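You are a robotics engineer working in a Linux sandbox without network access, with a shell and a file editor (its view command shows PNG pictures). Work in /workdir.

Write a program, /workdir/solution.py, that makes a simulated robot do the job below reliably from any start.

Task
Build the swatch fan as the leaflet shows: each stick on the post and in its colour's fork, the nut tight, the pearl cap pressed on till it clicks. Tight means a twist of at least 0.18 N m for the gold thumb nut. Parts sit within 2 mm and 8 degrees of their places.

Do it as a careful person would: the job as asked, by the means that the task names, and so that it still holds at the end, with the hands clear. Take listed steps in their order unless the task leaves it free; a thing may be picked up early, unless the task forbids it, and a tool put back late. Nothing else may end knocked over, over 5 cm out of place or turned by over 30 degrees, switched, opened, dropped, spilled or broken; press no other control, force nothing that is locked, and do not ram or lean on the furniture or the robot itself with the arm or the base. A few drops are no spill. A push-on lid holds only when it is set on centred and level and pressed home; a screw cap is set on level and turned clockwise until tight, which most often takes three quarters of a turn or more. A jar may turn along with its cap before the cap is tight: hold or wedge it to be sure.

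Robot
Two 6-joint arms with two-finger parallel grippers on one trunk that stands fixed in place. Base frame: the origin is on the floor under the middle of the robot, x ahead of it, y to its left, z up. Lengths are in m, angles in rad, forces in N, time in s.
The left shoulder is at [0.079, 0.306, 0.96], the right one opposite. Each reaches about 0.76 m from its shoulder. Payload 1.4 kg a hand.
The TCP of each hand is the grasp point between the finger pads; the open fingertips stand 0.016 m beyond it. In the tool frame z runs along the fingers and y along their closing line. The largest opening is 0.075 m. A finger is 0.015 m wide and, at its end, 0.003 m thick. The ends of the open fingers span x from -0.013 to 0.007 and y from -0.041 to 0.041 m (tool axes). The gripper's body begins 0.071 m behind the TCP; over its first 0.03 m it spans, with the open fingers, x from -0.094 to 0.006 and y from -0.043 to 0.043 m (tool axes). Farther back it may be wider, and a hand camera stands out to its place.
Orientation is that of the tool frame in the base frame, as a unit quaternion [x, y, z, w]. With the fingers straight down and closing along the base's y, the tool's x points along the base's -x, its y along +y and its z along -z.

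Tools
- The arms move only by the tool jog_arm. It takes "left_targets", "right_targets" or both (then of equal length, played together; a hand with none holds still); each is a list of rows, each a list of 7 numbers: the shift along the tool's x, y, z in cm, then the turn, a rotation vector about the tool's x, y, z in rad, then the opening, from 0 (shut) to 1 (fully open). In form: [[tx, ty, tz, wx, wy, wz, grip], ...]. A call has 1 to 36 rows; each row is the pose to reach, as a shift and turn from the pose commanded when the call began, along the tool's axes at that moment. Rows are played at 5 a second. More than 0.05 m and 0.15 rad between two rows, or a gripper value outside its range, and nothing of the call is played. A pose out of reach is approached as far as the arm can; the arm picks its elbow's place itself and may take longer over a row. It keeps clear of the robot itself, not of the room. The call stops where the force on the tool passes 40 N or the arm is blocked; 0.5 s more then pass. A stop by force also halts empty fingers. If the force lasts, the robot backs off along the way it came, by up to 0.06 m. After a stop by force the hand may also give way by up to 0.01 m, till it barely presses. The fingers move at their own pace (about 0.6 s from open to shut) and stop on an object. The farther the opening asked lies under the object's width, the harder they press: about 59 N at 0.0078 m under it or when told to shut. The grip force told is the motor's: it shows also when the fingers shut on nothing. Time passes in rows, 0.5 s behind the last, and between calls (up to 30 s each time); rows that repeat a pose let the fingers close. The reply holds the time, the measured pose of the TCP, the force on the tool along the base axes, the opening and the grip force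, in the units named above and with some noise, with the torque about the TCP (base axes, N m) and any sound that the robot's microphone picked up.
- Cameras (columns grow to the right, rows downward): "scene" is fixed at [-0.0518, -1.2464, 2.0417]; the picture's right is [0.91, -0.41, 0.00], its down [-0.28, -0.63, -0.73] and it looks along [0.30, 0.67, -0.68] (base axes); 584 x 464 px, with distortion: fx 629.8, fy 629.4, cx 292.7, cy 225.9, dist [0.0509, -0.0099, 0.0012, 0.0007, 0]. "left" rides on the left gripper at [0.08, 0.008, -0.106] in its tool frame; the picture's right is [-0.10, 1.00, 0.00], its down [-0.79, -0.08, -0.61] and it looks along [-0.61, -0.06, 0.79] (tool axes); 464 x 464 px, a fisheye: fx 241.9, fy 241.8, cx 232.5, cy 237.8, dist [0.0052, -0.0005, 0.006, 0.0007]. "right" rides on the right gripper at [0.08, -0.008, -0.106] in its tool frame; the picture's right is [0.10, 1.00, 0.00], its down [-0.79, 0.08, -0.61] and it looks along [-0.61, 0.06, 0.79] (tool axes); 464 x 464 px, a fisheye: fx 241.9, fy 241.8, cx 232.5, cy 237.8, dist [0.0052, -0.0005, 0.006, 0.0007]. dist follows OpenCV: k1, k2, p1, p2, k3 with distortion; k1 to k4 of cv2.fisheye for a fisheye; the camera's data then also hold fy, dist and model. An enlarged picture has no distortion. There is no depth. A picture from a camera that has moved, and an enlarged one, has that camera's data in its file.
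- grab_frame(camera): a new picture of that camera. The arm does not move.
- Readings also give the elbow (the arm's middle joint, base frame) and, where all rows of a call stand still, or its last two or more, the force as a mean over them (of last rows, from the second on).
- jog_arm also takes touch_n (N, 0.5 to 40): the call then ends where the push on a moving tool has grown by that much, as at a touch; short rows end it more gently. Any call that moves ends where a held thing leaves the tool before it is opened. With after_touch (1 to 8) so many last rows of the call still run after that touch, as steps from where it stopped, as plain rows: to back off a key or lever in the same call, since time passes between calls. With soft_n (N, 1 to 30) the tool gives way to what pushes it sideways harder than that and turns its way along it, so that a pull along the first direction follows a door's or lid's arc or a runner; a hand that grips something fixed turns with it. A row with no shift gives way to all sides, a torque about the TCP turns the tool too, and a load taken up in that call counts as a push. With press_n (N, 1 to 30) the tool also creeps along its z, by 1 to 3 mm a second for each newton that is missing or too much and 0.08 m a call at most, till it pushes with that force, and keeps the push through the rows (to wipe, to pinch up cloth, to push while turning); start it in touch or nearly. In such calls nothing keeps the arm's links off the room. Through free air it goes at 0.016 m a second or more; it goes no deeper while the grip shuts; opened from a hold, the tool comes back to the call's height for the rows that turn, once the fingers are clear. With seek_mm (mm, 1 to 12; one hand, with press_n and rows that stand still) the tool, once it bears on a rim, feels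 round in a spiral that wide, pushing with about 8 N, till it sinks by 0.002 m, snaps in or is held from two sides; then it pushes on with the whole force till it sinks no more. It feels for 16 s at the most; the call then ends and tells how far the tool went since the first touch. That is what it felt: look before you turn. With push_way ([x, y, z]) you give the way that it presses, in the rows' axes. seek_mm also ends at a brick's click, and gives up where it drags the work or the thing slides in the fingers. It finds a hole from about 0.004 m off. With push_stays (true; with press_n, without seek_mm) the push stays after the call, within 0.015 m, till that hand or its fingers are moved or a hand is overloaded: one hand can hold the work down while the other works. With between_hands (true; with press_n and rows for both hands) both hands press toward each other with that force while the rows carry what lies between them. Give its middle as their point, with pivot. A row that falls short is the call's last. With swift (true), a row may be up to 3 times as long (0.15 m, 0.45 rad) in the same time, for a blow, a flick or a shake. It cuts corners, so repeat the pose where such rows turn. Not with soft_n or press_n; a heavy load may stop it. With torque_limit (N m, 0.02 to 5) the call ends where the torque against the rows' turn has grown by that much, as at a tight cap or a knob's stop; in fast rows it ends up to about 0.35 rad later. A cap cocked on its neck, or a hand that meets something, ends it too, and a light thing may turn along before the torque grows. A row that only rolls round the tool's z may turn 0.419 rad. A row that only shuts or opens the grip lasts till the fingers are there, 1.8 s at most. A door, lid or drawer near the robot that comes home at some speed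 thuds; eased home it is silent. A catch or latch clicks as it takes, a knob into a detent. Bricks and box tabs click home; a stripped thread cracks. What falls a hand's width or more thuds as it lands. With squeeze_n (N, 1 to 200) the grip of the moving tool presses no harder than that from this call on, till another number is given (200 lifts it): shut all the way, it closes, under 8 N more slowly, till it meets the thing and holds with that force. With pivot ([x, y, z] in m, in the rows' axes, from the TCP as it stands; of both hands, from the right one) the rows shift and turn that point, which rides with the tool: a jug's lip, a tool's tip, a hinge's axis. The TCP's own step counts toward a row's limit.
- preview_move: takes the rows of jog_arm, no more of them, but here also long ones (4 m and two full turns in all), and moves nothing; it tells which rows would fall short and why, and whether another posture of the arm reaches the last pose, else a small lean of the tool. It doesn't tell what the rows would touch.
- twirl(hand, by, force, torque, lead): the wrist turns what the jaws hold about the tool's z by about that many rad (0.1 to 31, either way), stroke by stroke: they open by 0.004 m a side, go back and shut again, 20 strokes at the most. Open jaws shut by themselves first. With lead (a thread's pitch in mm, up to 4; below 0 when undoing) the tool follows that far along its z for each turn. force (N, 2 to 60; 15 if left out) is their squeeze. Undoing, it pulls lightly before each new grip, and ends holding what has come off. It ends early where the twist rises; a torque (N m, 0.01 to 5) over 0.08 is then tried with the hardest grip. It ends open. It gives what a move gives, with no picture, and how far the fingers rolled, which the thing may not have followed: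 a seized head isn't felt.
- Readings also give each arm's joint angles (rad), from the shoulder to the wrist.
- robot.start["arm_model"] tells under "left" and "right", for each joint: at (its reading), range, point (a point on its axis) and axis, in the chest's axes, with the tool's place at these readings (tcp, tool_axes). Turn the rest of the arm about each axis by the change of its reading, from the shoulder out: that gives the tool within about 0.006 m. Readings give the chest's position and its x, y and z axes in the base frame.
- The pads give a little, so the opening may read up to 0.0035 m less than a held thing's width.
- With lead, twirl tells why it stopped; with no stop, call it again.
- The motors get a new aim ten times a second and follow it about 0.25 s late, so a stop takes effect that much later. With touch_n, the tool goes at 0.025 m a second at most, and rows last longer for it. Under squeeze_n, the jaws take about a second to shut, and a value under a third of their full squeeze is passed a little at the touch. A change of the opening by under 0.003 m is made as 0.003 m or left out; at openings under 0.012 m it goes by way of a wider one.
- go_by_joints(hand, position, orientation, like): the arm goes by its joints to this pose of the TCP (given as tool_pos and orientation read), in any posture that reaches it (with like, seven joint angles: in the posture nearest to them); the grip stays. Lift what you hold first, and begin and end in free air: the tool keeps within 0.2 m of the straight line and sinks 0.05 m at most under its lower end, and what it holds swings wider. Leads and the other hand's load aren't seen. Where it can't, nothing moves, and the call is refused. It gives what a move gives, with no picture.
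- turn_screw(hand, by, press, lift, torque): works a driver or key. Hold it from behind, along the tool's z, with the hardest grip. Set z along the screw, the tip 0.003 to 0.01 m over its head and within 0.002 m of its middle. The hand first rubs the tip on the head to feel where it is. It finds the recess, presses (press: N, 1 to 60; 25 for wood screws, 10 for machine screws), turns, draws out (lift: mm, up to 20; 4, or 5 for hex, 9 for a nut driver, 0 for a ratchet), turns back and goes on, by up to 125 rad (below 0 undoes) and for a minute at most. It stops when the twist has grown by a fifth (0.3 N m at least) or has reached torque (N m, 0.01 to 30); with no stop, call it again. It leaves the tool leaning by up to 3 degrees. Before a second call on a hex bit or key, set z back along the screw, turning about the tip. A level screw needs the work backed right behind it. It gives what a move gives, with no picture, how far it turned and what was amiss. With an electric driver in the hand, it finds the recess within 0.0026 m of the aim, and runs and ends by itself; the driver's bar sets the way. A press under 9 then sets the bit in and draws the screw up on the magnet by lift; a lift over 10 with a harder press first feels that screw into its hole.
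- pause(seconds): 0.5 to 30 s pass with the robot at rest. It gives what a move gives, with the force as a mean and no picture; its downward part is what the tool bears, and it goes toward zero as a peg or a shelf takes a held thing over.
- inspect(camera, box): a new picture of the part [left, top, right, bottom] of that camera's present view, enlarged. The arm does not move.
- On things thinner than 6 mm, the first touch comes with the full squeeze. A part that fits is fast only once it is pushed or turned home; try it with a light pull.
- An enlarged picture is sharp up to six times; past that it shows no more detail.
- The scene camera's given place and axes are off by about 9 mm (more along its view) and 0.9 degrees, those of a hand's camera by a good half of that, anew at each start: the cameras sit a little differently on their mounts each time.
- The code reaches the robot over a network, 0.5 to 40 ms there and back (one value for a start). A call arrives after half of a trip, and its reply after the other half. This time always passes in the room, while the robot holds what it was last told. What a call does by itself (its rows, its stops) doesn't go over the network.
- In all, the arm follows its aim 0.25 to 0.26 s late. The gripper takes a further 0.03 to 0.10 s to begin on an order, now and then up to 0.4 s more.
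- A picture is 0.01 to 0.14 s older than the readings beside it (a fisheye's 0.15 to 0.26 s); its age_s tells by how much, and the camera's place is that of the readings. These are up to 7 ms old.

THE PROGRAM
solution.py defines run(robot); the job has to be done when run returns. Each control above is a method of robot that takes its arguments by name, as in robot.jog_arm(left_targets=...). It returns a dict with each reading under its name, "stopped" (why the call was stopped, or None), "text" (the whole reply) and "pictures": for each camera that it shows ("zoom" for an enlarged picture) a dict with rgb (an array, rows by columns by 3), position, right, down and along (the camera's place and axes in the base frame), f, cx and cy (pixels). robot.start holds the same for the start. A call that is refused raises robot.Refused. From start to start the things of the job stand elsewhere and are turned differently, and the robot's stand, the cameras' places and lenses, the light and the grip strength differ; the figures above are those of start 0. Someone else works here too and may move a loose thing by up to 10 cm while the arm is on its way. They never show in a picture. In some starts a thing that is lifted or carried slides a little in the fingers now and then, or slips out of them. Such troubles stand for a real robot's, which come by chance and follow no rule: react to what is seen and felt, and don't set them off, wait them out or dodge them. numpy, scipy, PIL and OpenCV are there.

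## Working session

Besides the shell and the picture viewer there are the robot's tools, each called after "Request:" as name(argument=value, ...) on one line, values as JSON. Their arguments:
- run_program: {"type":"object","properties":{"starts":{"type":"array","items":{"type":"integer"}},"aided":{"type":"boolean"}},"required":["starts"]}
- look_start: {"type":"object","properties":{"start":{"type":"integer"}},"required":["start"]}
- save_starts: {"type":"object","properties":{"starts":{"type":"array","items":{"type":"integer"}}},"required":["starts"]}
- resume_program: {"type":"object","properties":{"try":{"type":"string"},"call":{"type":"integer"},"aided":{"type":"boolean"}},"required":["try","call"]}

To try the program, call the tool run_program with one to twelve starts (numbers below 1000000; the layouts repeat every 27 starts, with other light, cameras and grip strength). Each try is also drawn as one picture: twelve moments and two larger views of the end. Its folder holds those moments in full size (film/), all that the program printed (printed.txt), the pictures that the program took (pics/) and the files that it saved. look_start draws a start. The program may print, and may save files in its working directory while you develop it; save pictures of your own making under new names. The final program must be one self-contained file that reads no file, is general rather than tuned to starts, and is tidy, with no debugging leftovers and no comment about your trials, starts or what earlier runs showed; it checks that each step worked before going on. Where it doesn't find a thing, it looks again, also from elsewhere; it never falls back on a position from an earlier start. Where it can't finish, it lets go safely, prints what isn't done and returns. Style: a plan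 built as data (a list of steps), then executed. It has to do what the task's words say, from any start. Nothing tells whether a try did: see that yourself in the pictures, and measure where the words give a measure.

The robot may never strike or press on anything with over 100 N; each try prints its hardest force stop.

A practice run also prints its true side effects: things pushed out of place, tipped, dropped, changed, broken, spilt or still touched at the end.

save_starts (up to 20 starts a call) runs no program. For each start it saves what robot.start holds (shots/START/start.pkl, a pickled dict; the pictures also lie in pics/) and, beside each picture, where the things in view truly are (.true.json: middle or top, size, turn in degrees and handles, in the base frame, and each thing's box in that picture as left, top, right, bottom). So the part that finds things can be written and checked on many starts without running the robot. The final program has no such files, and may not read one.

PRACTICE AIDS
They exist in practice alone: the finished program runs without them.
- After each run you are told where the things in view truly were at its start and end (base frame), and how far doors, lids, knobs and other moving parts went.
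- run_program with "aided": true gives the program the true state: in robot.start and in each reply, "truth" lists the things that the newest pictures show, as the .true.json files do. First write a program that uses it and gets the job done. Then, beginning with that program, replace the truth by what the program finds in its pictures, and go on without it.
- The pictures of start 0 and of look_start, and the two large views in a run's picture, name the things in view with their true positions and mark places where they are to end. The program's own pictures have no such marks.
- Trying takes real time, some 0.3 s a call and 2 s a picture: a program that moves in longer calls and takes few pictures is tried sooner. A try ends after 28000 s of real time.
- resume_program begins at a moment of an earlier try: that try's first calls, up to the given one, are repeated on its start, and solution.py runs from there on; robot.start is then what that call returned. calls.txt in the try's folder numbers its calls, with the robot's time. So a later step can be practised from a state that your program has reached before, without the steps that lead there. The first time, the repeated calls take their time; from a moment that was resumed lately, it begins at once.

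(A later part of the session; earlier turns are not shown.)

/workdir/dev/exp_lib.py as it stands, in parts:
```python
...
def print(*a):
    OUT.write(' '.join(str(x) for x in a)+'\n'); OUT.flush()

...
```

```bash
cd /workdir; cat src/40_models.py
```

```text
# ---------------------------------------------------------------- the kit

NAMES = ["red", "orange", "yellow", "green", "teal", "blue", "purple", "pink", "white", "black"]
COLOURS = np.array([[175, 30, 45], [222, 108, 40], [212, 182, 35], [55, 147, 65], [40, 142, 135],
                    [45, 82, 175], [105, 46, 150], [213, 112, 153], [212, 212, 212], [30, 30, 33]], float)
WHITE = np.full(3, 205.0)
PLATE = np.array([92.0, 92.0, 102.0])
BRIGHTER = np.array([50.0, 55.0, 65.0])

STAND_RADIUS = 102 * MM
PLATE_TOP = 10 * MM
COLLAR_TOP = 22 * MM
SLEEVE_TOP, SLEEVE_RADIUS = 45 * MM, 5.4 * MM
PIN_TOP, PIN_RADIUS = 76 * MM, 2.5 * MM
PRONG = 5 * MM
FORKS = (189 - 22 * np.arange(10)) * DEG
STICK_THICK = 2 * MM
STICK_WIDE = 11 * MM
STICK_ENDS = (-10 * MM, 124 * MM)
STICK_MIDDLE = np.array([57, 0, 0]) * MM
STICK_BEARS = np.array([(0, 0, 0), (91, 0, 0)]) * MM
ON_RAILS = TABLE + 22 * MM
BOARD_TOP = TABLE + 8 * MM


def seat(number):
    """A stick's place on the stand.  Its frame is on its top, amid the ring, with x toward the nail."""
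    return turn("z", FORKS[number], (0, 0, COLLAR_TOP + STICK_THICK * (number + 1)))


def finger_model(width):
    """The outline of both fingers' ends, in the tool's frame."""
    dark, pad, parts = np.full(3, -70.0), width / 2 / MM, []
    for side in (-1, 1):
        parts.append(straight((7, side * (pad + 3.1), 14), (7, side * (pad + 6.2), -6), 14, (0, side, 0), dark))
        parts.append(straight((7, side * (pad + 1.3), 15.9), (7, side * (pad + 2.2), 15.9), 4, (0, 0, 1), dark, 2))
    return lambda eye: np.vstack(parts)


def stick_edges(number, eye):
    ring = circle((0, 0, 0), 10 * MM, 32, BRIGHTER)
    parts = [ring[ring[:, 3] < 0.7], circle((0, 0, 0), 6 * MM, 20, -BRIGHTER)]
    parts[1][:, 3:6] *= -1
    parts[1][:, 9:12] *= -1
    plain = NAMES[number] == "white"
    for side in (-1, 1):
        end = 92 if plain else 27
        parts.append(straight((12, side * 5.5, 0), (end, side * 5.5, 0), (end - 7) // 3, (0, side, 0), BRIGHTER))
    outline = np.vstack(parts)
    sight = unit(eye - outline[:, :3])
    wall = (sight * outline[:, 3:6]).sum(1)
    outline[wall > 0, 2] -= STICK_THICK * 0.6
    outline[:, 12] *= np.where(wall > 0.25, 0.3, 1)
    if plain:
        return outline
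    paint = COLOURS[number] - WHITE
    stripe = [straight((33, side * 4.5, 0), (91, side * 4.5, 0), 16, (0, side, 0), paint, 0.6) for side in (-1, 1)]
    stripe += [straight((x, -2.5, 0), (x, 2.5, 0), 5, (way, 0, 0), paint) for x, way in ((29.8, -1), (93, 1))]
    return np.vstack([outline, *stripe])


def behind_stick(points, eye, pose):
    return behind(points, eye, pose, STICK_ENDS, 7.5 * MM) | behind(points, eye, pose, (-11 * MM, 11 * MM), 11 * MM)


def behind_post(points, eye):
    """Which points, given on the stand, its post hides from the eye."""
    way = eye - points
    nearest = -(points * way)[:, :2].sum(1) / (way[:, :2] ** 2).sum(1)
    hidden = np.zeros(len(points), bool)
    for radius, top in ((SLEEVE_RADIUS, SLEEVE_TOP), (PIN_RADIUS, PIN_TOP)):
        part = np.clip(nearest, 0, np.maximum((top - points[:, 2]) / way[:, 2], 0))
        hidden |= (points[:, 2] < top) & (norm((points + part[:, None] * way)[:, :2]) < radius + 0.5 * MM)
    return hidden


def past_post(model, on_stand):
    """The model of a thing with this pose on the stand, less what the post hides."""
    def seen(eye):
        found = model(eye)
        return found[~behind_post(carry(on_stand, found[:, :3]), carry(on_stand, eye))]

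    return seen


def stick_blobs(number):
    """A stick as a coarse search sees it: a bar with a ring."""
    ring = circle((0, 0, 0), 10.5 * MM, 16, BRIGHTER)
    parts = [ring[ring[:, 3] < 0.7], circle((0, 0, 0), 5.5 * MM, 8, -BRIGHTER)]
    paint = BRIGHTER if NAMES[number] == "white" else COLOURS[number] - 0.7 * GREY
    for side in (-1, 1):
        parts.append(straight((13, side * 5.5, 0), (26, side * 5.5, 0), 3, (0, side, 0), BRIGHTER))
        parts.append(straight((36, side * 5, 0), (88, side * 5, 0), 8, (0, side, 0), paint))
    if NAMES[number] != "white":
        parts.append(straight((30, -2, 0), (30, 2, 0), 4, (-1, 0, 0), COLOURS[number] - WHITE))
    return lambda eye: np.vstack(parts)


def plate_edges():
    """The dots and the lettering."""
    top, ink = PLATE_TOP / MM, WHITE - PLATE
    parts = [circle(72 * MM * heading(angle) + (0, 0, PLATE_TOP), 5 * MM, 14, colour - PLATE)
             for angle, colour in zip(FORKS, COLOURS)]
    for x, way in ((-38.8, -1), (-36.9, 1), (-32.2, -1), (-27.2, 1), (-23.7, -1), (17.6, 1), (21.5, -1)):
        parts.append(straight((x, -61, top), (x, -63, top), 3, (way, 0, 0), ink))
    for x in (-34.5, -6, 19, 28, 35.5):
        for y, way in ((-57.7, 1), (-66.3, -1)):
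            parts.append(straight((x - 1, y, top), (x + 1, y, top), 2, (0, way, 0), ink))
    return np.vstack(parts)


def stand_model(laid, held=None, coarse=False):
    """The stand with so many sticks on it; held is the pose, on the stand, of a stick that hides some of it."""
    rim = circle((0, 0, PLATE_TOP - 1.5 * MM), STAND_RADIUS + 0.2 * MM, 100, PLATE - GREY, 0.6)
    bare = np.vstack([plate_edges()[:140] if coarse else plate_edges(), rim])
    covers = [seat(number) for number in range(laid)] + ([] if held is None else [held])

    def model(eye):
        parts = [bare]
        for number in range(laid):
            part = placed(seat(number), stick_blobs(number)(eye) if coarse
                          else stick_edges(number, carry(inv(seat(number)), eye)))
            part[:, 12] *= 0.5 if coarse else 0.05
            parts.append(part[norm(part[:, :2]) > 28 * MM])
        found = np.vstack(parts)
        hidden = ((eye - found[:, :3])[:, :2] * found[:, 3:5]).sum(1) > 20 * MM
        hidden &= norm(found[:, :2]) > STAND_RADIUS - MM
        hidden |= behind_post(found[:, :3], eye)
        for pose in covers:
            hidden |= behind_stick(found[:, :3], eye, pose)
        for number in range(10):
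            for drop in (-2 * MM, 5 * MM, 11 * MM):
                hidden |= (found[:, 2] < COLLAR_TOP) & behind(
                    found[:, :3], eye, raised(seat(number), -drop), (85 * MM, 98 * MM), 11 * MM)
        return found[~hidden]

    return model


def likeness(image, colour):
    """How much each pixel has this colour, whatever the shade that it lies in."""
    seen, wanted = np.log(image + 12), np.log(np.asarray(colour) + 12)
    tint, wanted_tint = seen - seen.mean(-1, keepdims=True), wanted - wanted.mean()
    light = seen.mean(-1) - wanted.mean()
    strength = norm(wanted_tint)
    if strength < 0.15:
        lit = (light + 0.9) / 0.2 if wanted.mean() > 5 else (0.65 - light) / 0.3
        return np.clip(lit, 0, 1) * np.exp(-(norm(tint) / 0.25) ** 2)
    along = tint @ wanted_tint / strength ** 2
    across = norm(tint - along[..., None] * wanted_tint)
    return np.clip((along - 0.45) / 0.25, 0, 1) * np.exp(-(across / (0.08 + 0.17 * strength)) ** 2 - light ** 2)


def pale_lines(image, cells):
    """How much each pixel belongs to something white that is narrower than so many cells."""
    light = np.log(image.min(-1) + 12).astype(np.float32)
    proud = cv2.morphologyEx(light, cv2.MORPH_TOPHAT, cv2.getStructuringElement(cv2.MORPH_ELLIPSE, (cells, cells)))
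    return np.clip((proud - 0.05) / 0.15, 0, 1) * likeness(image, WHITE)


WORK_X, WORK_Y = (0.26, 0.76), (-0.62, 0.62)


def stand_guesses(view):
    """Places in the picture that hold a dark disc of the stand's size."""
    area = Area(WORK_X, WORK_Y, 5 * MM)
    image, shown = view.plan_view(area, TABLE + PLATE_TOP)
    light = np.log(image.mean(-1) / GREY + 0.02)
    dark = np.exp(-((light + 0.55) / 0.35) ** 2) * np.exp(-(image.std(-1) / image.mean(-1).clip(1) / 0.15) ** 2)
    radius = np.hypot(*area.kernel_points(0.13))
    disc, around = radius < 0.095, (radius > 0.108) & (radius < 0.13)
    score = sum(sign * correlate(dark * shown, part) / np.maximum(correlate(shown, part), 0.6 * part.sum())
                for sign, part in ((1, disc), (-1, around)))
    return [place for place, cell in area.peaks(score, 3, 0.08) if score[cell] > 0.12]


def stick_guesses(view, number, count=5):
    """Poses in the picture that look like this stick, best first, with their scores."""
    area = Area(WORK_X, (max(view.eye[1] - 0.33, WORK_Y[0]), min(view.eye[1] + 0.33, WORK_Y[1])), 2.5 * MM)
    image, shown = view.plan_view(area, ON_RAILS - 5 * MM)
    white = pale_lines(image, 9) * shown
    paint = white if NAMES[number] == "white" else likeness(image, COLOURS[number]) * shown
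    xs, ys = area.kernel_points(0.075)
    angles, scores = np.arange(0, 360, 6) * DEG, []
    for angle in angles:
        along = xs * np.cos(angle) + ys * np.sin(angle) + STICK_MIDDLE[0]
        across = np.abs(ys * np.cos(angle) - xs * np.sin(angle))
        ring = np.hypot(along, across)
        stripe, flank = ((along > 0.033) & (along < 0.12) & (across >= a) & (across < b)
                         for a, b in ((0, 0.004), (0.01, 0.016)))
        neck = ((ring > 0.0065) & (ring < 0.0095)) | ((along > 0.007) & (along < 0.027) & (across < 0.004))
        beside = (ring < 0.004) | ((along > -0.016) & (along < 0.027) & (ring > 0.013) & (across < 0.016)
                                   & ((across > 0.009) | (along < 0)))
        painted = correlate(paint, stripe / stripe.sum() - flank / flank.sum())
        ringed = correlate(white, neck / neck.sum() - beside / beside.sum())
        scores.append(np.maximum(painted, 0) * (0.25 + np.clip(ringed, -0.2, 0.75)))
    scores = np.array(scores)
    return [(turn("z", angles[scores[:, i, j].argmax()], (*place, ON_RAILS - 5 * MM)) @ shift(*-STICK_MIDDLE),
             scores[:, i, j].max()) for place, (i, j) in area.peaks(scores.max(0), count, 0.025)]


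def fit_stand(view, pose, laid, reach, held=None, slack=(1.5, 0.3)):
    """The stand, sought up to so many mm from a pose; slack is the doubt in height (mm) and level (degrees)."""
    def model(coarse):
        return stand_model(laid, None if held is None else inv(pose) @ held, coarse)

    pose = levelled(pose, TABLE)
    if reach > 3:
        heights = span(2 * slack[0], 6) if slack[0] > 3 else [0]
        for offsets, depth in ((nudges(span(reach, max(2, reach / 6)), heights, span(0.7 * reach, 2)), 3 * MM),
                               (nudges(span(3, 1), span(3, 3), span(2, 1)), 2 * MM),
                               (nudges(span(1, 1), [0], np.add.outer(span(44, 22), span(1, 1)).ravel()), 2 * MM)):
            pose = search(view, model(True), pose, offsets, depth, most=200)[0]
    return refine([view], model(False), pose, spread(10, *slack, 6), 2.5 * MM, levelled(pose, TABLE))


def find_stand(view, laid, slack, near=(), held=None):
    """The stand anywhere in the picture, or None; near holds likely places."""
    for place in [*near, *stand_guesses(view)]:
        offsets = nudges(span(12, 4), span(slack[0], 12), np.arange(0, 360, 4))
        pose = search(view, stand_model(laid, coarse=True), shift(*place, TABLE), offsets, 3 * MM)[0]
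        fit = fit_stand(view, pose, laid, 10, held, slack)
        if is_stand(fit):
            return fit
    return None


def is_stand(fit):
    return fit.support > 0.74 and fit.count > 55


def fit_stick(view, number, pose, reach, slack=(2, 1), stand=None):
    """A stick, sought up to so many mm from a pose; slack is the doubt in height (mm) and level (degrees)."""
    expected = pose
    if reach > 2:
        heights = span(1.5 * slack[0], 5)
        middle = shift(*STICK_MIDDLE)
        for offsets, depth in ((nudges(span(reach, 2), heights, span(min(reach, 12), 2)), 2.2 * MM),
                               (nudges(span(2, 1), span(slack[0] / 2, 2.5), span(2, 1)), 1.5 * MM)):
            pose = search(view, stick_blobs(number), pose, untwist(middle @ twist(offsets) @ inv(middle)), depth)[0]
        expected = raised(pose, expected[2, 3] - pose[2, 3])
    model = partial(stick_edges, number)
    if stand is not None:
        model = past_post(model, inv(stand) @ pose)
    return refine([view], model, pose, spread(10, *slack, 8), 1.8 * MM, expected)


def has_colour(view, number, pose):
    points = carry(pose, grid(np.r_[np.arange(35, 92, 4), 103, 108, 113], [-1.5, 1.5], [0]) * MM)
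    stripe = sample(view.image, view.pixels(points[view.sees(points)]))
    return len(stripe) >= 6 and np.percentile(likeness(stripe, COLOURS[number]), 80) > 0.3


def is_stick(fit, least=40):
    return fit.support > 0.66 and fit.count > least


def find_stick(views, number):
    """This stick anywhere in the pictures: the view and the fit, or None."""
    guesses = [(score, view, pose) for view in views for pose, score in stick_guesses(view, number) if score > 0.1]
    found = []
    for score, view, pose in sorted(guesses, key=lambda guess: -guess[0]):
        fit = fit_stick(view, number, pose, 10, (12, 3))
        if is_stick(fit) and has_colour(view, number, fit.pose) and (NAMES[number] != "white" or fit.support > 0.84):
            found.append((view, fit))
            if fit.support > 0.84 and fit.count > 70:
                return view, fit
    return max(found, key=lambda pair: pair[1].support * pair[1].count ** 0.3, default=None)


def table_front(views):
    """The x of the table's front edge."""
    area = Area((0.15, 0.42), (-0.2, 0.2), 3 * MM)
    steps, seen = 0, 0
    for view in views:
        image, shown = view.plan_view(area, TABLE)
        shown = ndimage.binary_erosion(shown, iterations=3, border_value=1)
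        steps = steps + shown * ndimage.gaussian_filter1d(np.log(image[..., 0] + 12), 2, axis=0, order=1)
        seen = seen + shown
    return area.xs[np.median(steps / np.maximum(seen, 1), axis=1).argmax()]


def clutter(views, stand, front):
    """The points of the table, but for the stand, on which something lies."""
    area = Area((front + 0.02, 0.8), (-0.45, 0.45), 3 * MM)
    points = area.points(TABLE + 4 * MM)
    seen, bare = np.zeros(points.shape[:2]), np.zeros(points.shape[:2])
    for view in views:
        image, shown = view.plan_view(area, TABLE + 4 * MM)
        for height, radius in ((0, 0.116), (0.025, 0.112), (0.047, 0.112), (0.065, 0.015), (0.08, 0.015)):
            crossing = points + (view.eye - points) * height / (view.eye[2] - TABLE)
            shown &= norm(crossing[..., :2] - stand[:2, 3]) > radius
        light = blur(np.log(image + 12), 0.8)
        tinted = norm(light - light.mean(-1, keepdims=True)) > 0.13
        rough = np.abs(light.mean(-1) - blur(light.mean(-1), 3)) > 0.085
        shown = ndimage.binary_erosion(shown, iterations=2)
        seen += shown
        bare += shown & ~ndimage.binary_dilation(tinted | rough)
    covered = ndimage.binary_opening(bare < 0.25 * seen, np.ones((4, 4)))
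    return points[ndimage.binary_erosion(covered)][:, :2]
```

```bash
cd /workdir; cat src/60_job.py src/90_dev.py
```

```text
# ---------------------------------------------------------------- the job

PITCHES = np.arange(12, 37, 4) * DEG
Load = namedtuple("Load", "arm taken_at")


def stick_grip(pitch):
    """The tool's pose on a stick, in the stick's frame."""
    height = TIP * np.cos(pitch) + 7 * MM * np.sin(pitch) - 5.8 * MM
    return downward(np.stack([61 * MM - height * np.tan(pitch), 0 * height, height], -1), 0 * pitch, pitch)


def watching(arm, target, yaw, pitch, distance):
    """The tool pose from which the camera has the target in clear view, ahead of the fingers."""
    pose = downward(target, yaw, pitch)
    sight = arm.mount[:3, 3] + np.multiply.outer(distance, [-0.2, 0, 0.98])
    return pose @ frame(np.eye(3), -sight)


def resting(view, fit):
    """A stick's pose from afar.  Depth is uncertain there, so a level one is taken to lie on its rails."""
    middle = carry(fit.pose, STICK_MIDDLE)
    if abs(middle[2] - ON_RAILS + 4 * MM) > 10 * MM or tilt_of(fit.pose) > 5 * DEG:
        return fit.pose
    middle += (view.eye - middle) * (ON_RAILS - middle[2]) / (view.eye - middle)[2]
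    return turn("z", yaw_of(fit.pose), middle) @ shift(*-STICK_MIDDLE)


class Job:
    def __init__(self, robot):
        self.robot = robot
        self.arms = [Arm(robot, "left"), Arm(robot, "right")]
        self.calibration = Calibration(self.arms)
        self.stand = None
        self.stand_key = 0
        self.laid = 0
        self.sticks = {}
        self.surveys = []
        self.front = None
        self.obstacles = None
        self.load = None

    def use(self, arm):
        """Gets the other arm out of this one's way."""
        for other in self.arms:
            if other is not arm:
                other.park()
        return arm

    # ------------------------------------------------------------ looking

    def survey(self, arm, number=0):
        """A picture from high over the table; each number looks from elsewhere."""
        x, y, yaw, pitch = ((0.42, 0.24, -8, 20), (0.42, 0.1, -30, 20), (0.36, 0.36, 10, 12),
                            (0.47, 0.25, 0, 32), (0.33, 0.12, -20, 5))[number]
        if abs(y) < 0.2:
            self.use(arm)
        arm.travel(downward((x, y * arm.sign, TABLE + 0.205), yaw * DEG * arm.sign, pitch * DEG),
                   FULL_OPENING if arm.opening else None)
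        return arm.look()

    def learn_hands(self):
        """Finds out where each camera sits on its hand, from the fingertips."""
        for arm in self.arms:
            best = None
            for yaw, pitch in ((20, 0), (-25, -5), (50, 5), (0, 15)):
                arm.travel(downward((0.3, 0.38 * arm.sign, TABLE + 0.19), yaw * DEG * arm.sign, pitch * DEG),
                           FULL_OPENING)
                view = arm.look(carry(arm.pose, (7 * MM, 0, 6 * MM)), 0.125)
                model = finger_model(view.width)
                pose = search(view, model, view.tool, nudges(span(14, 1.4), span(14, 1.4)), 1.2 * MM, False)[0]
                fit = refine([view], model, pose, spread(5, 5, 0.5, 0.5), 2 * MM, view.tool, False)
                note('fingers', arm.side, fit.support, untwist(inv(view.tool) @ fit.pose) * [1e3, 1e3, 1e3, 57, 57, 57])
                if best is None or fit.support > best[1].support:
                    best = view, fit
                if fit.support > 0.93:
                    break
            view, fit = best
            if fit.support < 0.7:
                raise Trouble(f"the {arm.side} camera does not show the fingertips")
            arm.mount = inv(fit.pose) @ view.camera @ inv(view.aside)
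            doubt = inv(fit.information + np.diag(spread(5, 5, 0.5, 0.5) ** -2)) + np.diag(spread(0.3, 0.3, 0, 0) ** 2)
            arm.mount_weight = np.linalg.cholesky(inv(doubt)).T
            self.surveys.append(self.survey(arm))
            self.surveys[-1].balance()

    def seek_stand(self, slack, views=()):
        """Looks for the stand all over the table."""
        def pictures():
            yield from views
            for number in (1, 0, 3, 4, 2):
                for arm in self.arms:
                    yield self.survey(arm, number)

        for view in pictures():
            fit = find_stand(view, self.laid, slack, [] if self.stand is None else [self.stand[:2, 3]])
            if fit:
                self.saw_stand(view, fit)
                return
        raise Trouble("the stand is nowhere to be seen")

    def saw_stand(self, view, fit, steady=False):
        """Takes in a sighting of the stand; unless it is known to be steady, it may have moved."""
        key = ("stand", self.stand_key)
        if not steady:
            self.stand_key += 1
            key = ("stand", self.stand_key)
        self.calibration.add(view, fit, key, TABLE)
        self.stand = fit.pose

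    def look_at_stand(self, arm):
        """Finds the stand afresh."""
        middle = self.stand[:3, 3]
        tries = grid(span(60, 20), [0, 10, 20, 30, 40], [0.23, 0.27, 0.31])
        poses = watching(arm, middle, arm.chain.bearing(middle) + tries[:, 0] * DEG, tries[:, 1] * DEG, tries[:, 2])
        fine = (arm.room(poses) > 0.05) & (poses[:, 2, 3] > TRAVEL)
        if fine.any():
            self.use(arm).travel(poses[fine][(gap(arm.pose, poses[fine]) ** 2 @ [30, 30, 100, 1, 1, 1]).argmin()])
        view = arm.look()
        self.seek_stand((4, 1), [view])

    def calibrate(self):
        """Shows each arm the stand from several postures."""
        self.seek_stand((15, 3), self.surveys)
        for arm in self.arms:
            self.use(arm)
            middle = np.r_[self.stand[:2, 3], TABLE]
            tries = grid(span(100, 20), [-10, 0, 10, 20, 30, 40], [0.24, 0.28, 0.33])
            poses = watching(arm, middle, arm.chain.bearing(middle) + tries[:, 0] * DEG, tries[:, 1] * DEG, tries[:, 2])
            joints, room = arm.solve(poses)
            backs = carry(poses, [(-0.1, 0, -0.08)])[:, 0]
            fine = np.flatnonzero((room > 0.15) & (poses[:, 2, 3] > TRAVEL + 25 * MM) & (backs[:, 0] < middle[0] + 0.07))
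            if not len(fine):
                raise Trouble(f"the {arm.side} arm cannot get a view of the stand")
            chosen = [fine[norm(joints[fine] - arm.joints).argmin()]]
            while len(chosen) < 7:
                chosen.append(fine[norm((joints[fine, None] - joints[chosen]) * [2, 2, 2, 2, 2, 1]).min(1).argmax()])
            for done, index in enumerate(chosen[:1] + sorted(chosen[1:])):
                arm.travel(poses[index])
                view = arm.look()
                self.surveys.append(view)
                expected = self.calibration.places[("stand", self.stand_key)]
                fit = fit_stand(view, expected, 0, 12, slack=(8, 2)) if done > 1 else None
                if not fit or not is_stand(fit):
                    fit = find_stand(view, 0, (15, 3))
                if fit:
                    off = untwist(inv(expected) @ fit.pose)
                    note('cal', arm.side, round(fit.support, 2), fit.count, off * [1e3, 1e3, 1e3, 57, 57, 57])
                    self.saw_stand(view, fit, norm(off[:2]) < (12 if done > 1 else 45) * MM and abs(off[5]) < 9 * DEG)
                    self.calibration.solve()
        self.stand = self.calibration.places[("stand", self.stand_key)]
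        note('errors', [np.degrees(a.errors[:6]).round(1) for a in self.arms], [a.errors[6:10] for a in self.arms], self.stand[:3, 3])

    def find_sticks(self):
        """Notes where the sticks lie, and what else is in the stand's way."""
        for number in range(10):
            found = find_stick(self.surveys[:2], number)
            if found:
                self.sticks[number] = resting(*found)
        self.front = table_front(self.surveys)
        self.obstacles = clutter(self.surveys, self.stand, self.front)
        note('front', self.front)
        note('sticks', {k: (carry(p, [.057, 0, 0]).round(4).tolist(), round(yaw_of(p) / DEG)) for k, p in self.sticks.items()})

    def seek_stick(self, number, views=()):
        """Looks for a stick all over the table."""
        def pictures():
            yield from views
            last = self.sticks.get(number)
            for survey in range(5):
                for arm in self.arms if last is None or last[1, 3] > 0 else self.arms[::-1]:
                    yield self.survey(self.use(arm), survey)

        for view in pictures():
            found = find_stick([view], number)
            if found:
                self.sticks[number] = resting(*found)
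                return
        raise Trouble(f"the {NAMES[number]} stick is nowhere to be seen")

    # ------------------------------------------------------------ the stand

    def free_place(self, arms):
        """The place, near to these arms, to which the stand can slide without touching anything."""
        now = self.stand[:2, 3]
        places = grid(np.arange(max(self.front + STAND_RADIUS + 5 * MM, 0.385), 0.6, 0.006), span(0.18, 0.006))
        things = np.vstack([self.obstacles, [[9, 9]]])
        clear = cKDTree(things).query(now + np.linspace(0.2, 1, 9)[:, None, None] * (places - now))[0]
        cost = np.max([norm(places - arm.chain.points[0, :2]) for arm in arms], 0) + 0.1 * norm(places - now)
        cost += 3 * np.maximum(STAND_RADIUS + 28 * MM - clear[-1], 0)
        cost += 10 * np.maximum(STAND_RADIUS + 12 * MM - clear.min(0), 0)
        return places[cost.argmin()]

    def stick_options(self, number):
        """The arms and pitches with which this stick can be picked up, and the room that they leave."""
        options = []
        for arm in self.arms:
            grips = self.sticks[number] @ stick_grip(PITCHES)
            room = np.minimum(arm.room(grips), arm.room(raised(grips, 55 * MM)) + 0.03)
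            options += [(arm, pitch, left) for pitch, left in zip(PITCHES, room) if left > 0.04]
        return options

    @staticmethod
    def laying_room(arm, number, grip, stands):
        grips = stands @ seat(number) @ grip
        return np.minimum(arm.room(grips), arm.room(raised(grips, (68 - 2 * number) * MM)) + 0.03)

    def best_option(self, number, stands):
        """For each pose of the stand: the merit of the best way to lay this stick, and that way."""
        options = self.stick_options(number)
        if not options:
            raise Trouble(f"the {NAMES[number]} stick is out of reach")
        merits = np.array([np.minimum(self.laying_room(arm, number, stick_grip(pitch), stands), 0.3)
                           + min(room, 0.15) - 0.15 - 0.15 * (pitch - PITCHES[0]) for arm, pitch, room in options])
        return merits.max(0), [options[i][:2] for i in merits.argmax(0)]

    def face_stand(self, numbers):
        """Slides and turns the stand so that the arms reach the forks of these sticks."""
        numbers = [number for number in numbers if number >= self.laid]
        for number in numbers:
            if number not in self.sticks:
                self.seek_stick(number)
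        place = self.free_place(self.arms)
        if norm(place - self.stand[:2, 3]) < 20 * MM:
            place = self.stand[:2, 3]
        turns = span(175, 7) * DEG
        stands = turn("z", yaw_of(self.stand) + turns, (*place, TABLE))
        merits = np.minimum.accumulate([self.best_option(number, stands)[0] for number in numbers])
        merit = next((row for row in merits[::-1] if row.max() > 0.03), merits[0])
        merit = ndimage.minimum_filter1d(merit, 3, mode="wrap") + merit - 0.02 * np.abs(turns)
        note('face', place, round(yaw_of(stands[merit.argmax()]) / DEG), merits[:, merit.argmax()])
        self.move_stand(stands[merit.argmax()])

    def move_stand(self, goal):
        """Takes the stand by its post and slides it to the goal."""
        for _ in range(7):
            way = gap(self.stand, goal)
            note('stand off', way[:2] * 1e3, round(way[5] / DEG))
            if norm(way[:2]) < 12 * MM and abs(way[5]) < 6 * DEG:
                return
            height = TABLE + COLLAR_TOP + STICK_THICK * self.laid + 5 * MM
            tries = grid(span(110, 10) * DEG, np.arange(0, 36, 7) * DEG, np.linspace(0, 1, 7))
            best = None
            for arm in self.arms:
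                yaw, pitch, part = arm.chain.bearing(self.stand[:3, 3]) + tries[:, 0], tries[:, 1], tries[:, 2]
                lift = np.outer(TIP * np.cos(pitch) + 7 * MM * np.sin(pitch), [0, 0, 1])
                ends = [downward(np.r_[self.stand[:2, 3] + t * way[:2], height] + lift, yaw + t * part * way[5], pitch)
                        for t in (0, 0.5, 1)]
                room = np.min([arm.room(pose) for pose in ends + [raised(ends[i], 65 * MM) for i in (0, 2)]], 0)
                roll = arm.solve(ends[2])[0][:, 5] - arm.solve(ends[0])[0][:, 5]
                merit = part * abs(way[5]) + np.minimum(room, 0.2) - 0.3 * pitch
                merit[(room < 0.04) | (np.abs(roll) > part * abs(way[5]) + 1)] = -np.inf
                if best is None or merit.max() > best[0]:
                    best = merit.max(), arm, ends[0][merit.argmax()], ends[2][merit.argmax()], part[merit.argmax()]
            merit, arm, start, end, part = best
            if not np.isfinite(merit):
                raise Trouble("the stand is out of reach")
            self.use(arm).travel(raised(start, 65 * MM), 50 * MM)
            view = arm.look()
            fit = fit_stand(view, self.stand, self.laid, 12)
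            if not is_stand(fit) or norm(gap(self.stand, fit.pose)[:2]) > 12 * MM:
                self.look_at_stand(arm)
                continue
            start[:3, 3] += gap(self.stand, fit.pose)[:3]
            self.saw_stand(view, fit)
            arm.settle(start)
            arm.grip(0)
            if arm.width > 2 * MM:
                self.carry_stand(arm, end[:3, 3] - start[:3, 3], part * way[5])
            arm.grip(45 * MM)
            self.look_at_stand(arm)
        raise Trouble("the stand does not go where it should")

    def carry_stand(self, arm, way, angle):
        """Lifts the stand just clear of the table, shifts and turns it, and sets it down."""
        start, unloaded = arm.pose, arm.aimed
        way = np.r_[way[:2], 0]
        try:
            arm.insist(start[:3, 3] + (0, 0, 7 * MM))
            note('lift', gap(start, arm.aimed)[:3] * 1e3, gap(start, arm.pose)[:3] * 1e3)
            count = int(max(norm(way) / 0.012, abs(angle) / 0.1)) + 1
            parts = np.arange(1, count + 1) / count
            path = arm.follow(turn("z", parts * angle, arm.aimed[:3, 3] + np.outer(parts, way)) @ frame(unloaded[:3, :3]))
            arm.go(path + path[-1:])
            arm.insist(start[:3, 3] + way + (0, 0, 6 * MM))
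        finally:
            moved = gap(start, arm.pose)
            self.stand = turn("z", yaw_of(self.stand) + moved[5], self.stand[:3, 3] + (*moved[:2], 0))
            arm.move(frame(arm.aimed[:3, :3], unloaded[:3, 3] + (*moved[:2], 0)), step=4 * MM)

    # ------------------------------------------------------------ the sticks

    def pick_stick(self, number):
        """Picks the stick up; returns the arm that holds it and its pose in the hand."""
        if number not in self.sticks:
            self.seek_stick(number)
        for _ in range(5):
            merit, option = self.best_option(number, self.stand[None])
            if merit[0] < 0:
                self.face_stand(range(number, 5 if number < 5 else 10))
                continue
            (arm, pitch), known = option[0], self.sticks[number]
            self.use(arm).travel(raised(known @ stick_grip(pitch), 45 * MM), 32 * MM)
            view = arm.look()
            fit = fit_stick(view, number, known, 8, (3, 1))
            note('hover', number, arm.side, round(pitch / DEG), round(fit.support, 2), untwist(inv(known) @ fit.pose) * [1e3, 1e3, 1e3, 57, 57, 57], 'z', fit.pose[2, 3])
            if not (is_stick(fit) and has_colour(view, number, fit.pose)):
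                self.seek_stick(number, [view])
                continue
            self.sticks[number] = fit.pose
            if abs(fit.pose[2, 3] - ON_RAILS) < 7 * MM and tilt_of(fit.pose) < 2.5 * DEG:
                self.calibration.add(view, fit, len(self.calibration.sightings), ON_RAILS)
            for _ in range(3):
                arm.settle(fit.pose @ stick_grip(pitch))
                view = arm.look()
                fit = fit_stick(view, number, fit.pose, 3, (1, 0.5))
                off = carry(inv(fit.pose), view.tool[:3, 3]) - stick_grip(pitch)[:3, 3]
                note('  at grip', round(fit.support, 2), off * 1e3, 'z', fit.pose[2, 3])
                if not is_stick(fit) or (np.abs(off) < np.array([2.5, 2, 1.5]) * MM).all():
                    break
            if not is_stick(fit):
                arm.rise()
                continue
            arm.grip(0)
            if abs(arm.width - STICK_WIDE + MM) < 3 * MM:
                self.load = Load(arm, arm.aimed)
                del self.sticks[number]
                arm.move(raised(arm.aimed, 15 * MM), step=6 * MM)
                return arm, inv(view.tool) @ fit.pose
            note('  width', arm.width)
            arm.grip(32 * MM)
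            arm.rise()
        raise Trouble(f"the {NAMES[number]} stick could not be picked up")

    def see_both(self, arm, number, held, reach):
        """One picture of the held stick and the stand.  Returns the stick's pose in the hand and from its seat."""
        if arm.width < 6 * MM:
            raise Trouble(f"the {NAMES[number]} stick slipped out of the fingers")
        view = arm.look()
        stick = fit_stick(view, number, view.tool @ held, min(reach, 6), (1.5, 1.5), self.stand)
        if not is_stick(stick, 20):
            stick = fit_stick(view, number, view.tool @ held, 16, (6, 8), self.stand)
        stand = fit_stand(view, self.stand, self.laid, reach, stick.pose)
        if not is_stand(stand):
            stand = find_stand(view, self.laid, (1.5, 0.3), [self.stand[:2, 3]], stick.pose)
        note('    see', round(stick.support, 2), stick.count, stand and round(stand.support, 2), stand and stand.count, 'hand', untwist(inv(view.tool @ held) @ stick.pose) * [1e3, 1e3, 1e3, 57, 57, 57], 'stand', stand and untwist(inv(self.stand) @ stand.pose) * [1e3, 1e3, 1e3, 57, 57, 57])
        if not is_stick(stick, 20):
            raise Trouble(f"the {NAMES[number]} stick is not seen in the hand")
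        if not stand or norm(gap(self.stand, stand.pose)[:3]) > max(2 * reach, 6) * MM:
            raise Trouble("the stand is not where it was")
        self.stand = stand.pose
        slide = untwist(inv(view.tool @ held) @ stick.pose)
        if norm(slide[:3]) < 2 * MM and abs(slide[4]) < 2 * DEG:
            slide[2:5] = 0
        slide[3] = 0
        return held @ twist(slide), inv(stand.pose @ seat(number)) @ view.tool @ held @ twist(slide)

    def lay_stick(self, number):
        """Threads the stick on the post and lowers it into its fork, looking before each narrow place."""
        arm, held = self.pick_stick(number)
        under = COLLAR_TOP + STICK_THICK * number

        def tool(height):
            return self.stand @ raised(seat(number), height) @ inv(held)

        arm.travel(tool(PIN_TOP + 14 * MM - under))
        held, _ = self.see_both(arm, number, held, 8)
        stages = [(PIN_TOP + 4 * MM - under, 1.8 * MM), (max(SLEEVE_TOP - under, PRONG) + 3 * MM, 0.8 * MM)]
        if stages[-1][0] > PRONG + 12 * MM:
            stages.append((stages[-1][0] - 9 * MM, 3 * MM))
        if stages[-1][0] > PRONG + 5 * MM:
            stages.append((PRONG + 2.5 * MM, 1.0 * MM))
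        stages.append((-1.5 * MM, 2 * MM))
        stage = tries = 0
        for _ in range(24):
            height, tolerance = stages[stage]
            arm.settle(tool(height), step=6 * MM)
            held, lying = self.see_both(arm, number, held, 0)
            ring, fork = carry(lying, STICK_BEARS) - STICK_BEARS - (0, 0, max(height, 0))
            note('  stage', round(height * 1e3, 1), 'ring', ring * 1e3, 'fork', fork * 1e3, 'F', arm.reply[arm.side + '_ft_force'])
            tries += 1
            if stage > 1 and max(ring[2], fork[2]) > 3.8 * MM:
                stage, tries = stage - 1, 0
            elif tries > 2 or max(norm(ring[:2]), abs(fork[1])) < tolerance:
                stage, tries = stage + 1, 0
                if stage == len(stages):
                    break
        else:
            raise Trouble(f"the {NAMES[number]} stick does not go down into its fork")
        arm.move(tool(0.5 * MM), 17 * MM)
        self.load = None
        arm.move(raised(arm.aimed, 20 * MM), step=8 * MM)
        self.check_stick(arm, number)

    def check_stick(self, arm, number):
        view = arm.look()
        stand = fit_stand(view, self.stand, self.laid, 4, self.stand @ seat(number))
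        stick = fit_stick(view, number, stand.pose @ seat(number), 3, (1.5, 1.5), stand.pose)
        off = carry(inv(stand.pose @ seat(number)) @ stick.pose, STICK_BEARS) - STICK_BEARS
        note('laid', number, round(stick.support, 2), round(stand.support, 2), off.ravel() * 1e3, 't', arm.reply['time'])
        if not (is_stand(stand) and is_stick(stick, 20)) or (np.abs(off) > np.array([3, 2.5, 3.5]) * MM).any():
            raise Trouble(f"the {NAMES[number]} stick does not lie in its fork")
        self.saw_stand(view, stand)
        self.calibration.solve(2)
        self.laid += 1


def plan(job):
    return [
        ("find the fingertips", job.learn_hands),
        ("calibrate the arms", job.calibrate),
        ("find the sticks", job.find_sticks),
        ("bring the stand within reach", job.face_stand, range(5)),
        *[(f"lay the {NAMES[number]} stick", job.lay_stick, number) for number in range(5)],
        ("turn the stand", job.face_stand, range(5, 10)),
        *[(f"lay the {NAMES[number]} stick", job.lay_stick, number) for number in range(5, 10)],
    ]


def run(robot):
    job = Job(robot)
    for name, step, *arguments in plan(job):
        step(*arguments)
        note('DONE', name, job)
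    for arm in job.arms:
        arm.park()


# ---- dev tail
import pickle, traceback, glob, io, os, time as _time
np.set_printoptions(precision=2, suppress=True, linewidth=220)
_OUT = open('out.txt', 'w'); _LOG = []; _STATE = {}
class _P(pickle.Pickler):
    def persistent_id(s, o):
        if isinstance(o, type) and globals().get(o.__name__) is o and o.__module__ == Job.__module__: return o.__name__
        if isinstance(o, _Rec): return '_robot'
class _U(pickle.Unpickler):
    def persistent_load(s, n): return _STATE['robot'] if n == '_robot' else globals()[n]
def note(*a):
    n = sum(1 for e in _LOG if e[2].get('pictures'))
    if a[0] == 'DONE':
        job = a[2]; a = a[:2]
        last = _LOG[-1][2]
        with open(f'snap_{len(_LOG) - 1 + _STATE.get("base", 0):04d}_{last.get("time", 0):.2f}.pkl', 'wb') as f:
            _P(f).dump((job, a[1], _STATE['robot'].start, len(_LOG) - 1 + _STATE.get('base', 0), _STATE.get('reading')))
    _OUT.write(f'[{len(_LOG) - 1}/{n - 1}] ' + ' '.join(('%.4g' % x if isinstance(x, float) else str(x)) for x in a) + '\n'); _OUT.flush()
class _Rec:
    def __init__(s, robot): s._r = robot; s.start = robot.start; s.Refused = robot.Refused; _LOG.append(('start', {}, robot.start))
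    def __getattr__(s, name):
        def call(**kw):
            try: r = getattr(s._r, name)(**kw)
            except s.Refused as e:
                note('REFUSED', name, e); _LOG.append((name, kw, {'refused': str(e)})); raise
            _LOG.append((name, kw, r))
            x = [l for l in r.get('text', '').split('\n') if not l.startswith(('left_', 'right_', 'chest', 'time:')) and 'joints allow' not in l and l.strip()]
            if name not in ('grab_frame', 'inspect') and (x or r.get('stopped')): note('   >>', name, r.get('stopped') or '', ' | '.join(x)[:500])
            return r
        return call
_run, _Job, _plan = run, Job, plan
def run(robot):
    global plan
    rec = _STATE['robot'] = _Rec(robot); t0 = _time.time()
    try:
        if os.path.exists('/workdir/dev/resume.txt') and robot.start.get('time', 1) > 0.5:
            job, done, start, base, _ = _U(open(open('/workdir/dev/resume.txt').read().strip(), 'rb')).load()
            rec.start = start; _STATE['base'] = base; _STATE['resumed'] = job
            fresh = Job(rec)
            for k, v in fresh.__dict__.items(): job.__dict__.setdefault(k, v)
            for a, b in zip(job.arms, fresh.arms):
                for k, v in b.__dict__.items(): a.__dict__.setdefault(k, v)
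            def plan(j):
                j.__dict__ = job.__dict__
                steps = _plan(j)
                return steps[[s[0] for s in steps].index(done) + 1:]
        if os.path.exists('/workdir/dev/hook.py'): exec(open('/workdir/dev/hook.py').read(), globals())
        _run(rec)
    except Exception:
        note(traceback.format_exc()); print(traceback.format_exc()[-300:])
    finally:
        note('END real', _time.time() - t0, 'cpu', _time.process_time())
        pickle.dump(_LOG, open('log.pkl', 'wb'))
```

```bash
cd /workdir; ls runs | tail -20; ls runs/014_start6 | head -40; cat dev/lib.py; cat tools/pics.py; cat tools/build.sh; cat tools/ed.py; ls dev; tail -5 runs/014_start6/out.txt; tail -4 runs/014_start6/calls.txt
```

```text
009_start25
009_start33
009_start52
009_start6
010_start19
011_start1
011_start25
011_start6
012_start1
012_start6
013_start1
013_start10
013_start5
013_start6
014_start1
014_start10
014_start21
014_start3
014_start5
014_start6
calls.txt
film
film.png
log.pkl
out.txt
pics
printed.txt
snap_0010_0.00.pkl
snap_0046_0.00.pkl
snap_0064_0.00.pkl
snap_0086_0.00.pkl
snap_0110_0.00.pkl
snap_0136_0.00.pkl
snap_0160_0.00.pkl
snap_0182_0.00.pkl
snap_0218_0.00.pkl
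snap_0243_0.00.pkl
snap_0265_0.00.pkl
snap_0287_0.00.pkl
snap_0310_0.00.pkl
snap_0336_0.00.pkl
solution.py
import glob,pickle,json,sys,time,os
for f in sorted(glob.glob('/workdir/src/[1-8]*.py')): exec(compile(open(f).read(),f,'exec'))
np.set_printoptions(precision=3,suppress=True,linewidth=200)
class Fake:
    def __init__(s,start): s.start=start
def overlay(view,model,pose,scale=2,masked=True,im=None,col=(0,255,0)):
    if im is None: im=cv2.resize(np.clip(view.image,0,255).astype(np.uint8),None,fx=scale,fy=scale,interpolation=cv2.INTER_CUBIC)
    E=visible_edges(view,model,pose,masked)
    for p in view.pixels(carry(pose,E[:,:3])): cv2.circle(im,tuple(np.round(((p+.5)*scale-.5)*8).astype(int)),6,col,-1,cv2.LINE_AA,3)
    return im
def show(ims,cols=3,name='/workdir/m.png'):
    h=max(i.shape[0] for i in ims); w=max(i.shape[1] for i in ims); ims=[np.pad(i,((0,h-i.shape[0]),(0,w-i.shape[1]),(0,0))) for i in ims]
    while len(ims)%cols: ims.append(0*ims[0])
    cv2.imwrite(name,np.vstack([np.hstack(ims[i:i+cols]) for i in range(0,len(ims),cols)])[:,:,::-1])
def label(im,t): cv2.putText(im,str(t),(3,14),0,.5,(255,255,0),1,cv2.LINE_AA); return im
def note(*a): print(*a)
class Done(BaseException): pass
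class Replay:
    """Answers calls from a recorded run, in order; raises Done at the given call or where the calls differ."""
    class Refused(Exception): pass
    def __init__(s,run,until=10**9):
        s.log=pickle.load(open(f'/workdir/runs/{run}/log.pkl','rb')); s.start=s.log[0][2]; s.i=0; s.until=until
    def __getattr__(s,name):
        def call(**kw):
            s.i+=1
            if s.i>s.until or s.i>=len(s.log) or s.log[s.i][0]!=name: raise Done(f'{s.i} {name}')
            if 'refused' in s.log[s.i][2]: raise s.Refused(s.log[s.i][2]['refused'])
            return s.log[s.i][2]
        return call
def replay(name,until=10**9,quiet=True,own=True):
    """Runs the run's own solution.py on its log; returns its namespace and the frames' locals at the stop."""
    src=open(f'/workdir/runs/{name}/solution.py').read().split('# ---- dev tail')[0]; ns={'note':(lambda *a:None) if quiet else print,'__name__':'sol'}
    if own: exec(compile(src,'sol','exec'),ns)
    else: ns=globals(); ns['note']=(lambda *a:None) if quiet else print
    try: ns['run'](Replay(name,until))
    except BaseException as e:
        tb=e.__traceback__; loc={}
        if not isinstance(e,Done): import traceback; traceback.print_exc()
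        while tb: loc[tb.tb_frame.f_code.co_name]=dict(tb.tb_frame.f_locals); tb=tb.tb_next
        return ns,loc
    return ns,{}
import sys,pickle,numpy as np,cv2
# pics.py RUN COLS SCALE n n n ... [box=l,t,r,b]
L=pickle.load(open(f'/workdir/runs/{sys.argv[1]}/log.pkl','rb')); P=[e for e in L if e[2].get('pictures')]
cols=int(sys.argv[2]); sc=float(sys.argv[3]); box=None; ims=[]
for a in sorted(sys.argv[4:],key=lambda a:not a.startswith('box=')):
    if a.startswith('box='): box=[int(v) for v in a[4:].split(',')]; continue
    im=list(P[int(a)][2]['pictures'].values())[0]['rgb']
    if box: im=im[box[1]:box[3],box[0]:box[2]]
    im=cv2.resize(im,None,fx=sc,fy=sc,interpolation=cv2.INTER_CUBIC if sc>1 else cv2.INTER_AREA); cv2.putText(im,a,(3,14),0,.5,(255,255,0)); ims.append(im)
h=max(i.shape[0] for i in ims); w=max(i.shape[1] for i in ims); ims=[np.pad(i,((0,h-i.shape[0]),(0,w-i.shape[1]),(0,0))) for i in ims]
while len(ims)%cols: ims.append(0*ims[0])
cv2.imwrite('/workdir/m.png',np.vstack([np.hstack(ims[i:i+cols]) for i in range(0,len(ims),cols)])[:,:,::-1])
#!/bin/bash
cd /workdir
if [ "$1" = final ]; then cat src/[1-8]*.py | grep -v '^ *note(' > solution.py; else cat src/[1-9]*.py > solution.py; fi
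python3 -m py_compile solution.py && wc -l solution.py
def sub(p,pairs):
    p='/workdir/src/'+p; s=open(p).read()
    for a,b in pairs:
        if isinstance(a,tuple): i=s.index(a[0]); j=s.index(a[1],i) if a[1] else len(s); s=s[:i]+b+s[j:]
        else:
            assert a in s,(p,a); s=s.replace(a,b)
    open(p,'w').write(s)
a1.py
a2.py
a3.py
a4.py
a5.py
a6.py
a7.py
a8.py
base.py
cam.py
e2.py
e3.py
e4.py
e5.py
e6.py
exp_lib.py
kin.py
lib.py
t1.py
t10.py
t2.py
t3.py
t4.py
t5.py
t6.py
t7.py
t8.py
t9.py
v0.py
[333/116]     see 0.86 52 0.87 287 hand [ 0.01 -0.02  0.56  0.12  0.19  0.02] stand [-0.19  0.56  0.    0.    0.05  0.  ]
[333/116]   stage -1.5 ring [ 1.55 -0.37 -1.67] fork [ 1.54 -0.39 -1.26] F [0.9, 0.1, 0.5]
[336/117] laid 9 0.71 0.82 [-0.37 -0.27 -0.4  -0.38 -0.61  0.51] t 547
[336/117] DONE lay the black stick
[338/117] END real 1045 cpu 61.33
335 547.0 s jog_arm
336 547.0 s grab_frame
337 548.3 s jog_arm
338 552.8 s jog_arm
```

```bash
cd /workdir; ls shots/6 shots/6/pics; python3 -c "
import json,glob
for f in glob.glob('shots/6/pics/*scene*.true.json'):
    d=json.load(open(f))
    print(json.dumps(d)[:3500])
"
```

```text
shots/6:
pics
start.pkl

shots/6/pics:
000_left.json
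000_left.png
000_left.true.json
000_right.json
000_right.png
000_right.true.json
000_scene.json
000_scene.png
000_scene.true.json
{"time_s": 0.0, "things": [{"name": "swatch fan stand", "centre": [0.412, -0.019, 0.778], "size": [0.204, 0.204, 0.076], "yaw": -104.0, "tilt": 0, "foot_top_z": [0.74, 0.816], "box": [258, 173, 353, 265]}, {"name": "red swatch stick", "centre": [0.442, 0.196, 0.762], "size": [0.02, 0.134, 0.005], "yaw": -91.0, "tilt": 0, "foot_top_z": [0.76, 0.765], "box": [222, 122, 268, 163]}, {"name": "orange swatch stick", "centre": [0.469, -0.268, 0.762], "size": [0.02, 0.134, 0.005], "yaw": -92.0, "tilt": 0, "foot_top_z": [0.76, 0.765], "box": [389, 255, 437, 303]}, {"name": "yellow swatch stick", "centre": [0.443, 0.276, 0.762], "size": [0.02, 0.134, 0.005], "yaw": -91.0, "tilt": 0, "foot_top_z": [0.76, 0.765], "box": [198, 99, 244, 140]}, {"name": "green swatch stick", "centre": [0.47, -0.228, 0.762], "size": [0.02, 0.134, 0.005], "yaw": -92.0, "tilt": 0, "foot_top_z": [0.76, 0.765], "box": [374, 242, 422, 289]}, {"name": "teal swatch stick", "centre": [0.442, 0.156, 0.762], "size": [0.02, 0.134, 0.005], "yaw": -91.0, "tilt": 0, "foot_top_z": [0.76, 0.765], "box": [234, 133, 281, 175]}, {"name": "blue swatch stick", "centre": [0.466, -0.347, 0.762], "size": [0.02, 0.134, 0.005], "yaw": -92.0, "tilt": 0, "foot_top_z": [0.76, 0.765], "box": [418, 284, 466, 333]}, {"name": "purple swatch stick", "centre": [0.444, 0.316, 0.762], "size": [0.02, 0.134, 0.005], "yaw": -91.0, "tilt": 0, "foot_top_z": [0.76, 0.765], "box": [186, 88, 232, 127]}, {"name": "pink swatch stick", "centre": [0.467, -0.307, 0.762], "size": [0.02, 0.134, 0.005], "yaw": -92.0, "tilt": 0, "foot_top_z": [0.76, 0.765], "box": [403, 269, 451, 318]}, {"name": "white swatch stick", "centre": [0.471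, -0.188, 0.762], "size": [0.02, 0.134, 0.005], "yaw": -92.0, "tilt": 0, "foot_top_z": [0.76, 0.765], "box": [360, 228, 408, 275]}, {"name": "black swatch stick", "centre": [0.443, 0.236, 0.762], "size": [0.02, 0.134, 0.005], "yaw": -91.0, "tilt": 0, "foot_top_z": [0.76, 0.765], "box": [210, 110, 256, 151]}, {"name": "hub cover", "centre": [0.376, -0.204, 0.752], "size": [0.032, 0.032, 0.008], "yaw": -92.0, "tilt": 0, "foot_top_z": [0.748, 0.756], "box": [350, 283, 367, 298]}, {"name": "gold thumb nut", "centre": [0.374, -0.264, 0.754], "size": [0.026, 0.026, 0.013], "yaw": -92.0, "tilt": 0, "foot_top_z": [0.748, 0.761], "box": [373, 305, 387, 319]}, {"name": "pearl cap", "centre": [0.372, -0.324, 0.757], "size": [0.017, 0.017, 0.018], "yaw": -92.0, "tilt": 0, "foot_top_z": [0.748, 0.766], "box": [397, 330, 407, 339]}, {"name": "stick board", "centre": [0.451, 0.236, 0.75], "size": [0.2, 0.15, 0.02], "yaw": -91.0, "tilt": 0, "foot_top_z": [0.74, 0.76], "box": [182, 83, 291, 183]}, {"name": "black powder jar", "centre": [0.546, -0.54, 0.761], "size": [0.03, 0.03, 0.042], "yaw": -90.0, "tilt": 0, "foot_top_z": [0.74, 0.782], "box": [535, 341, 560, 358]}]}
```

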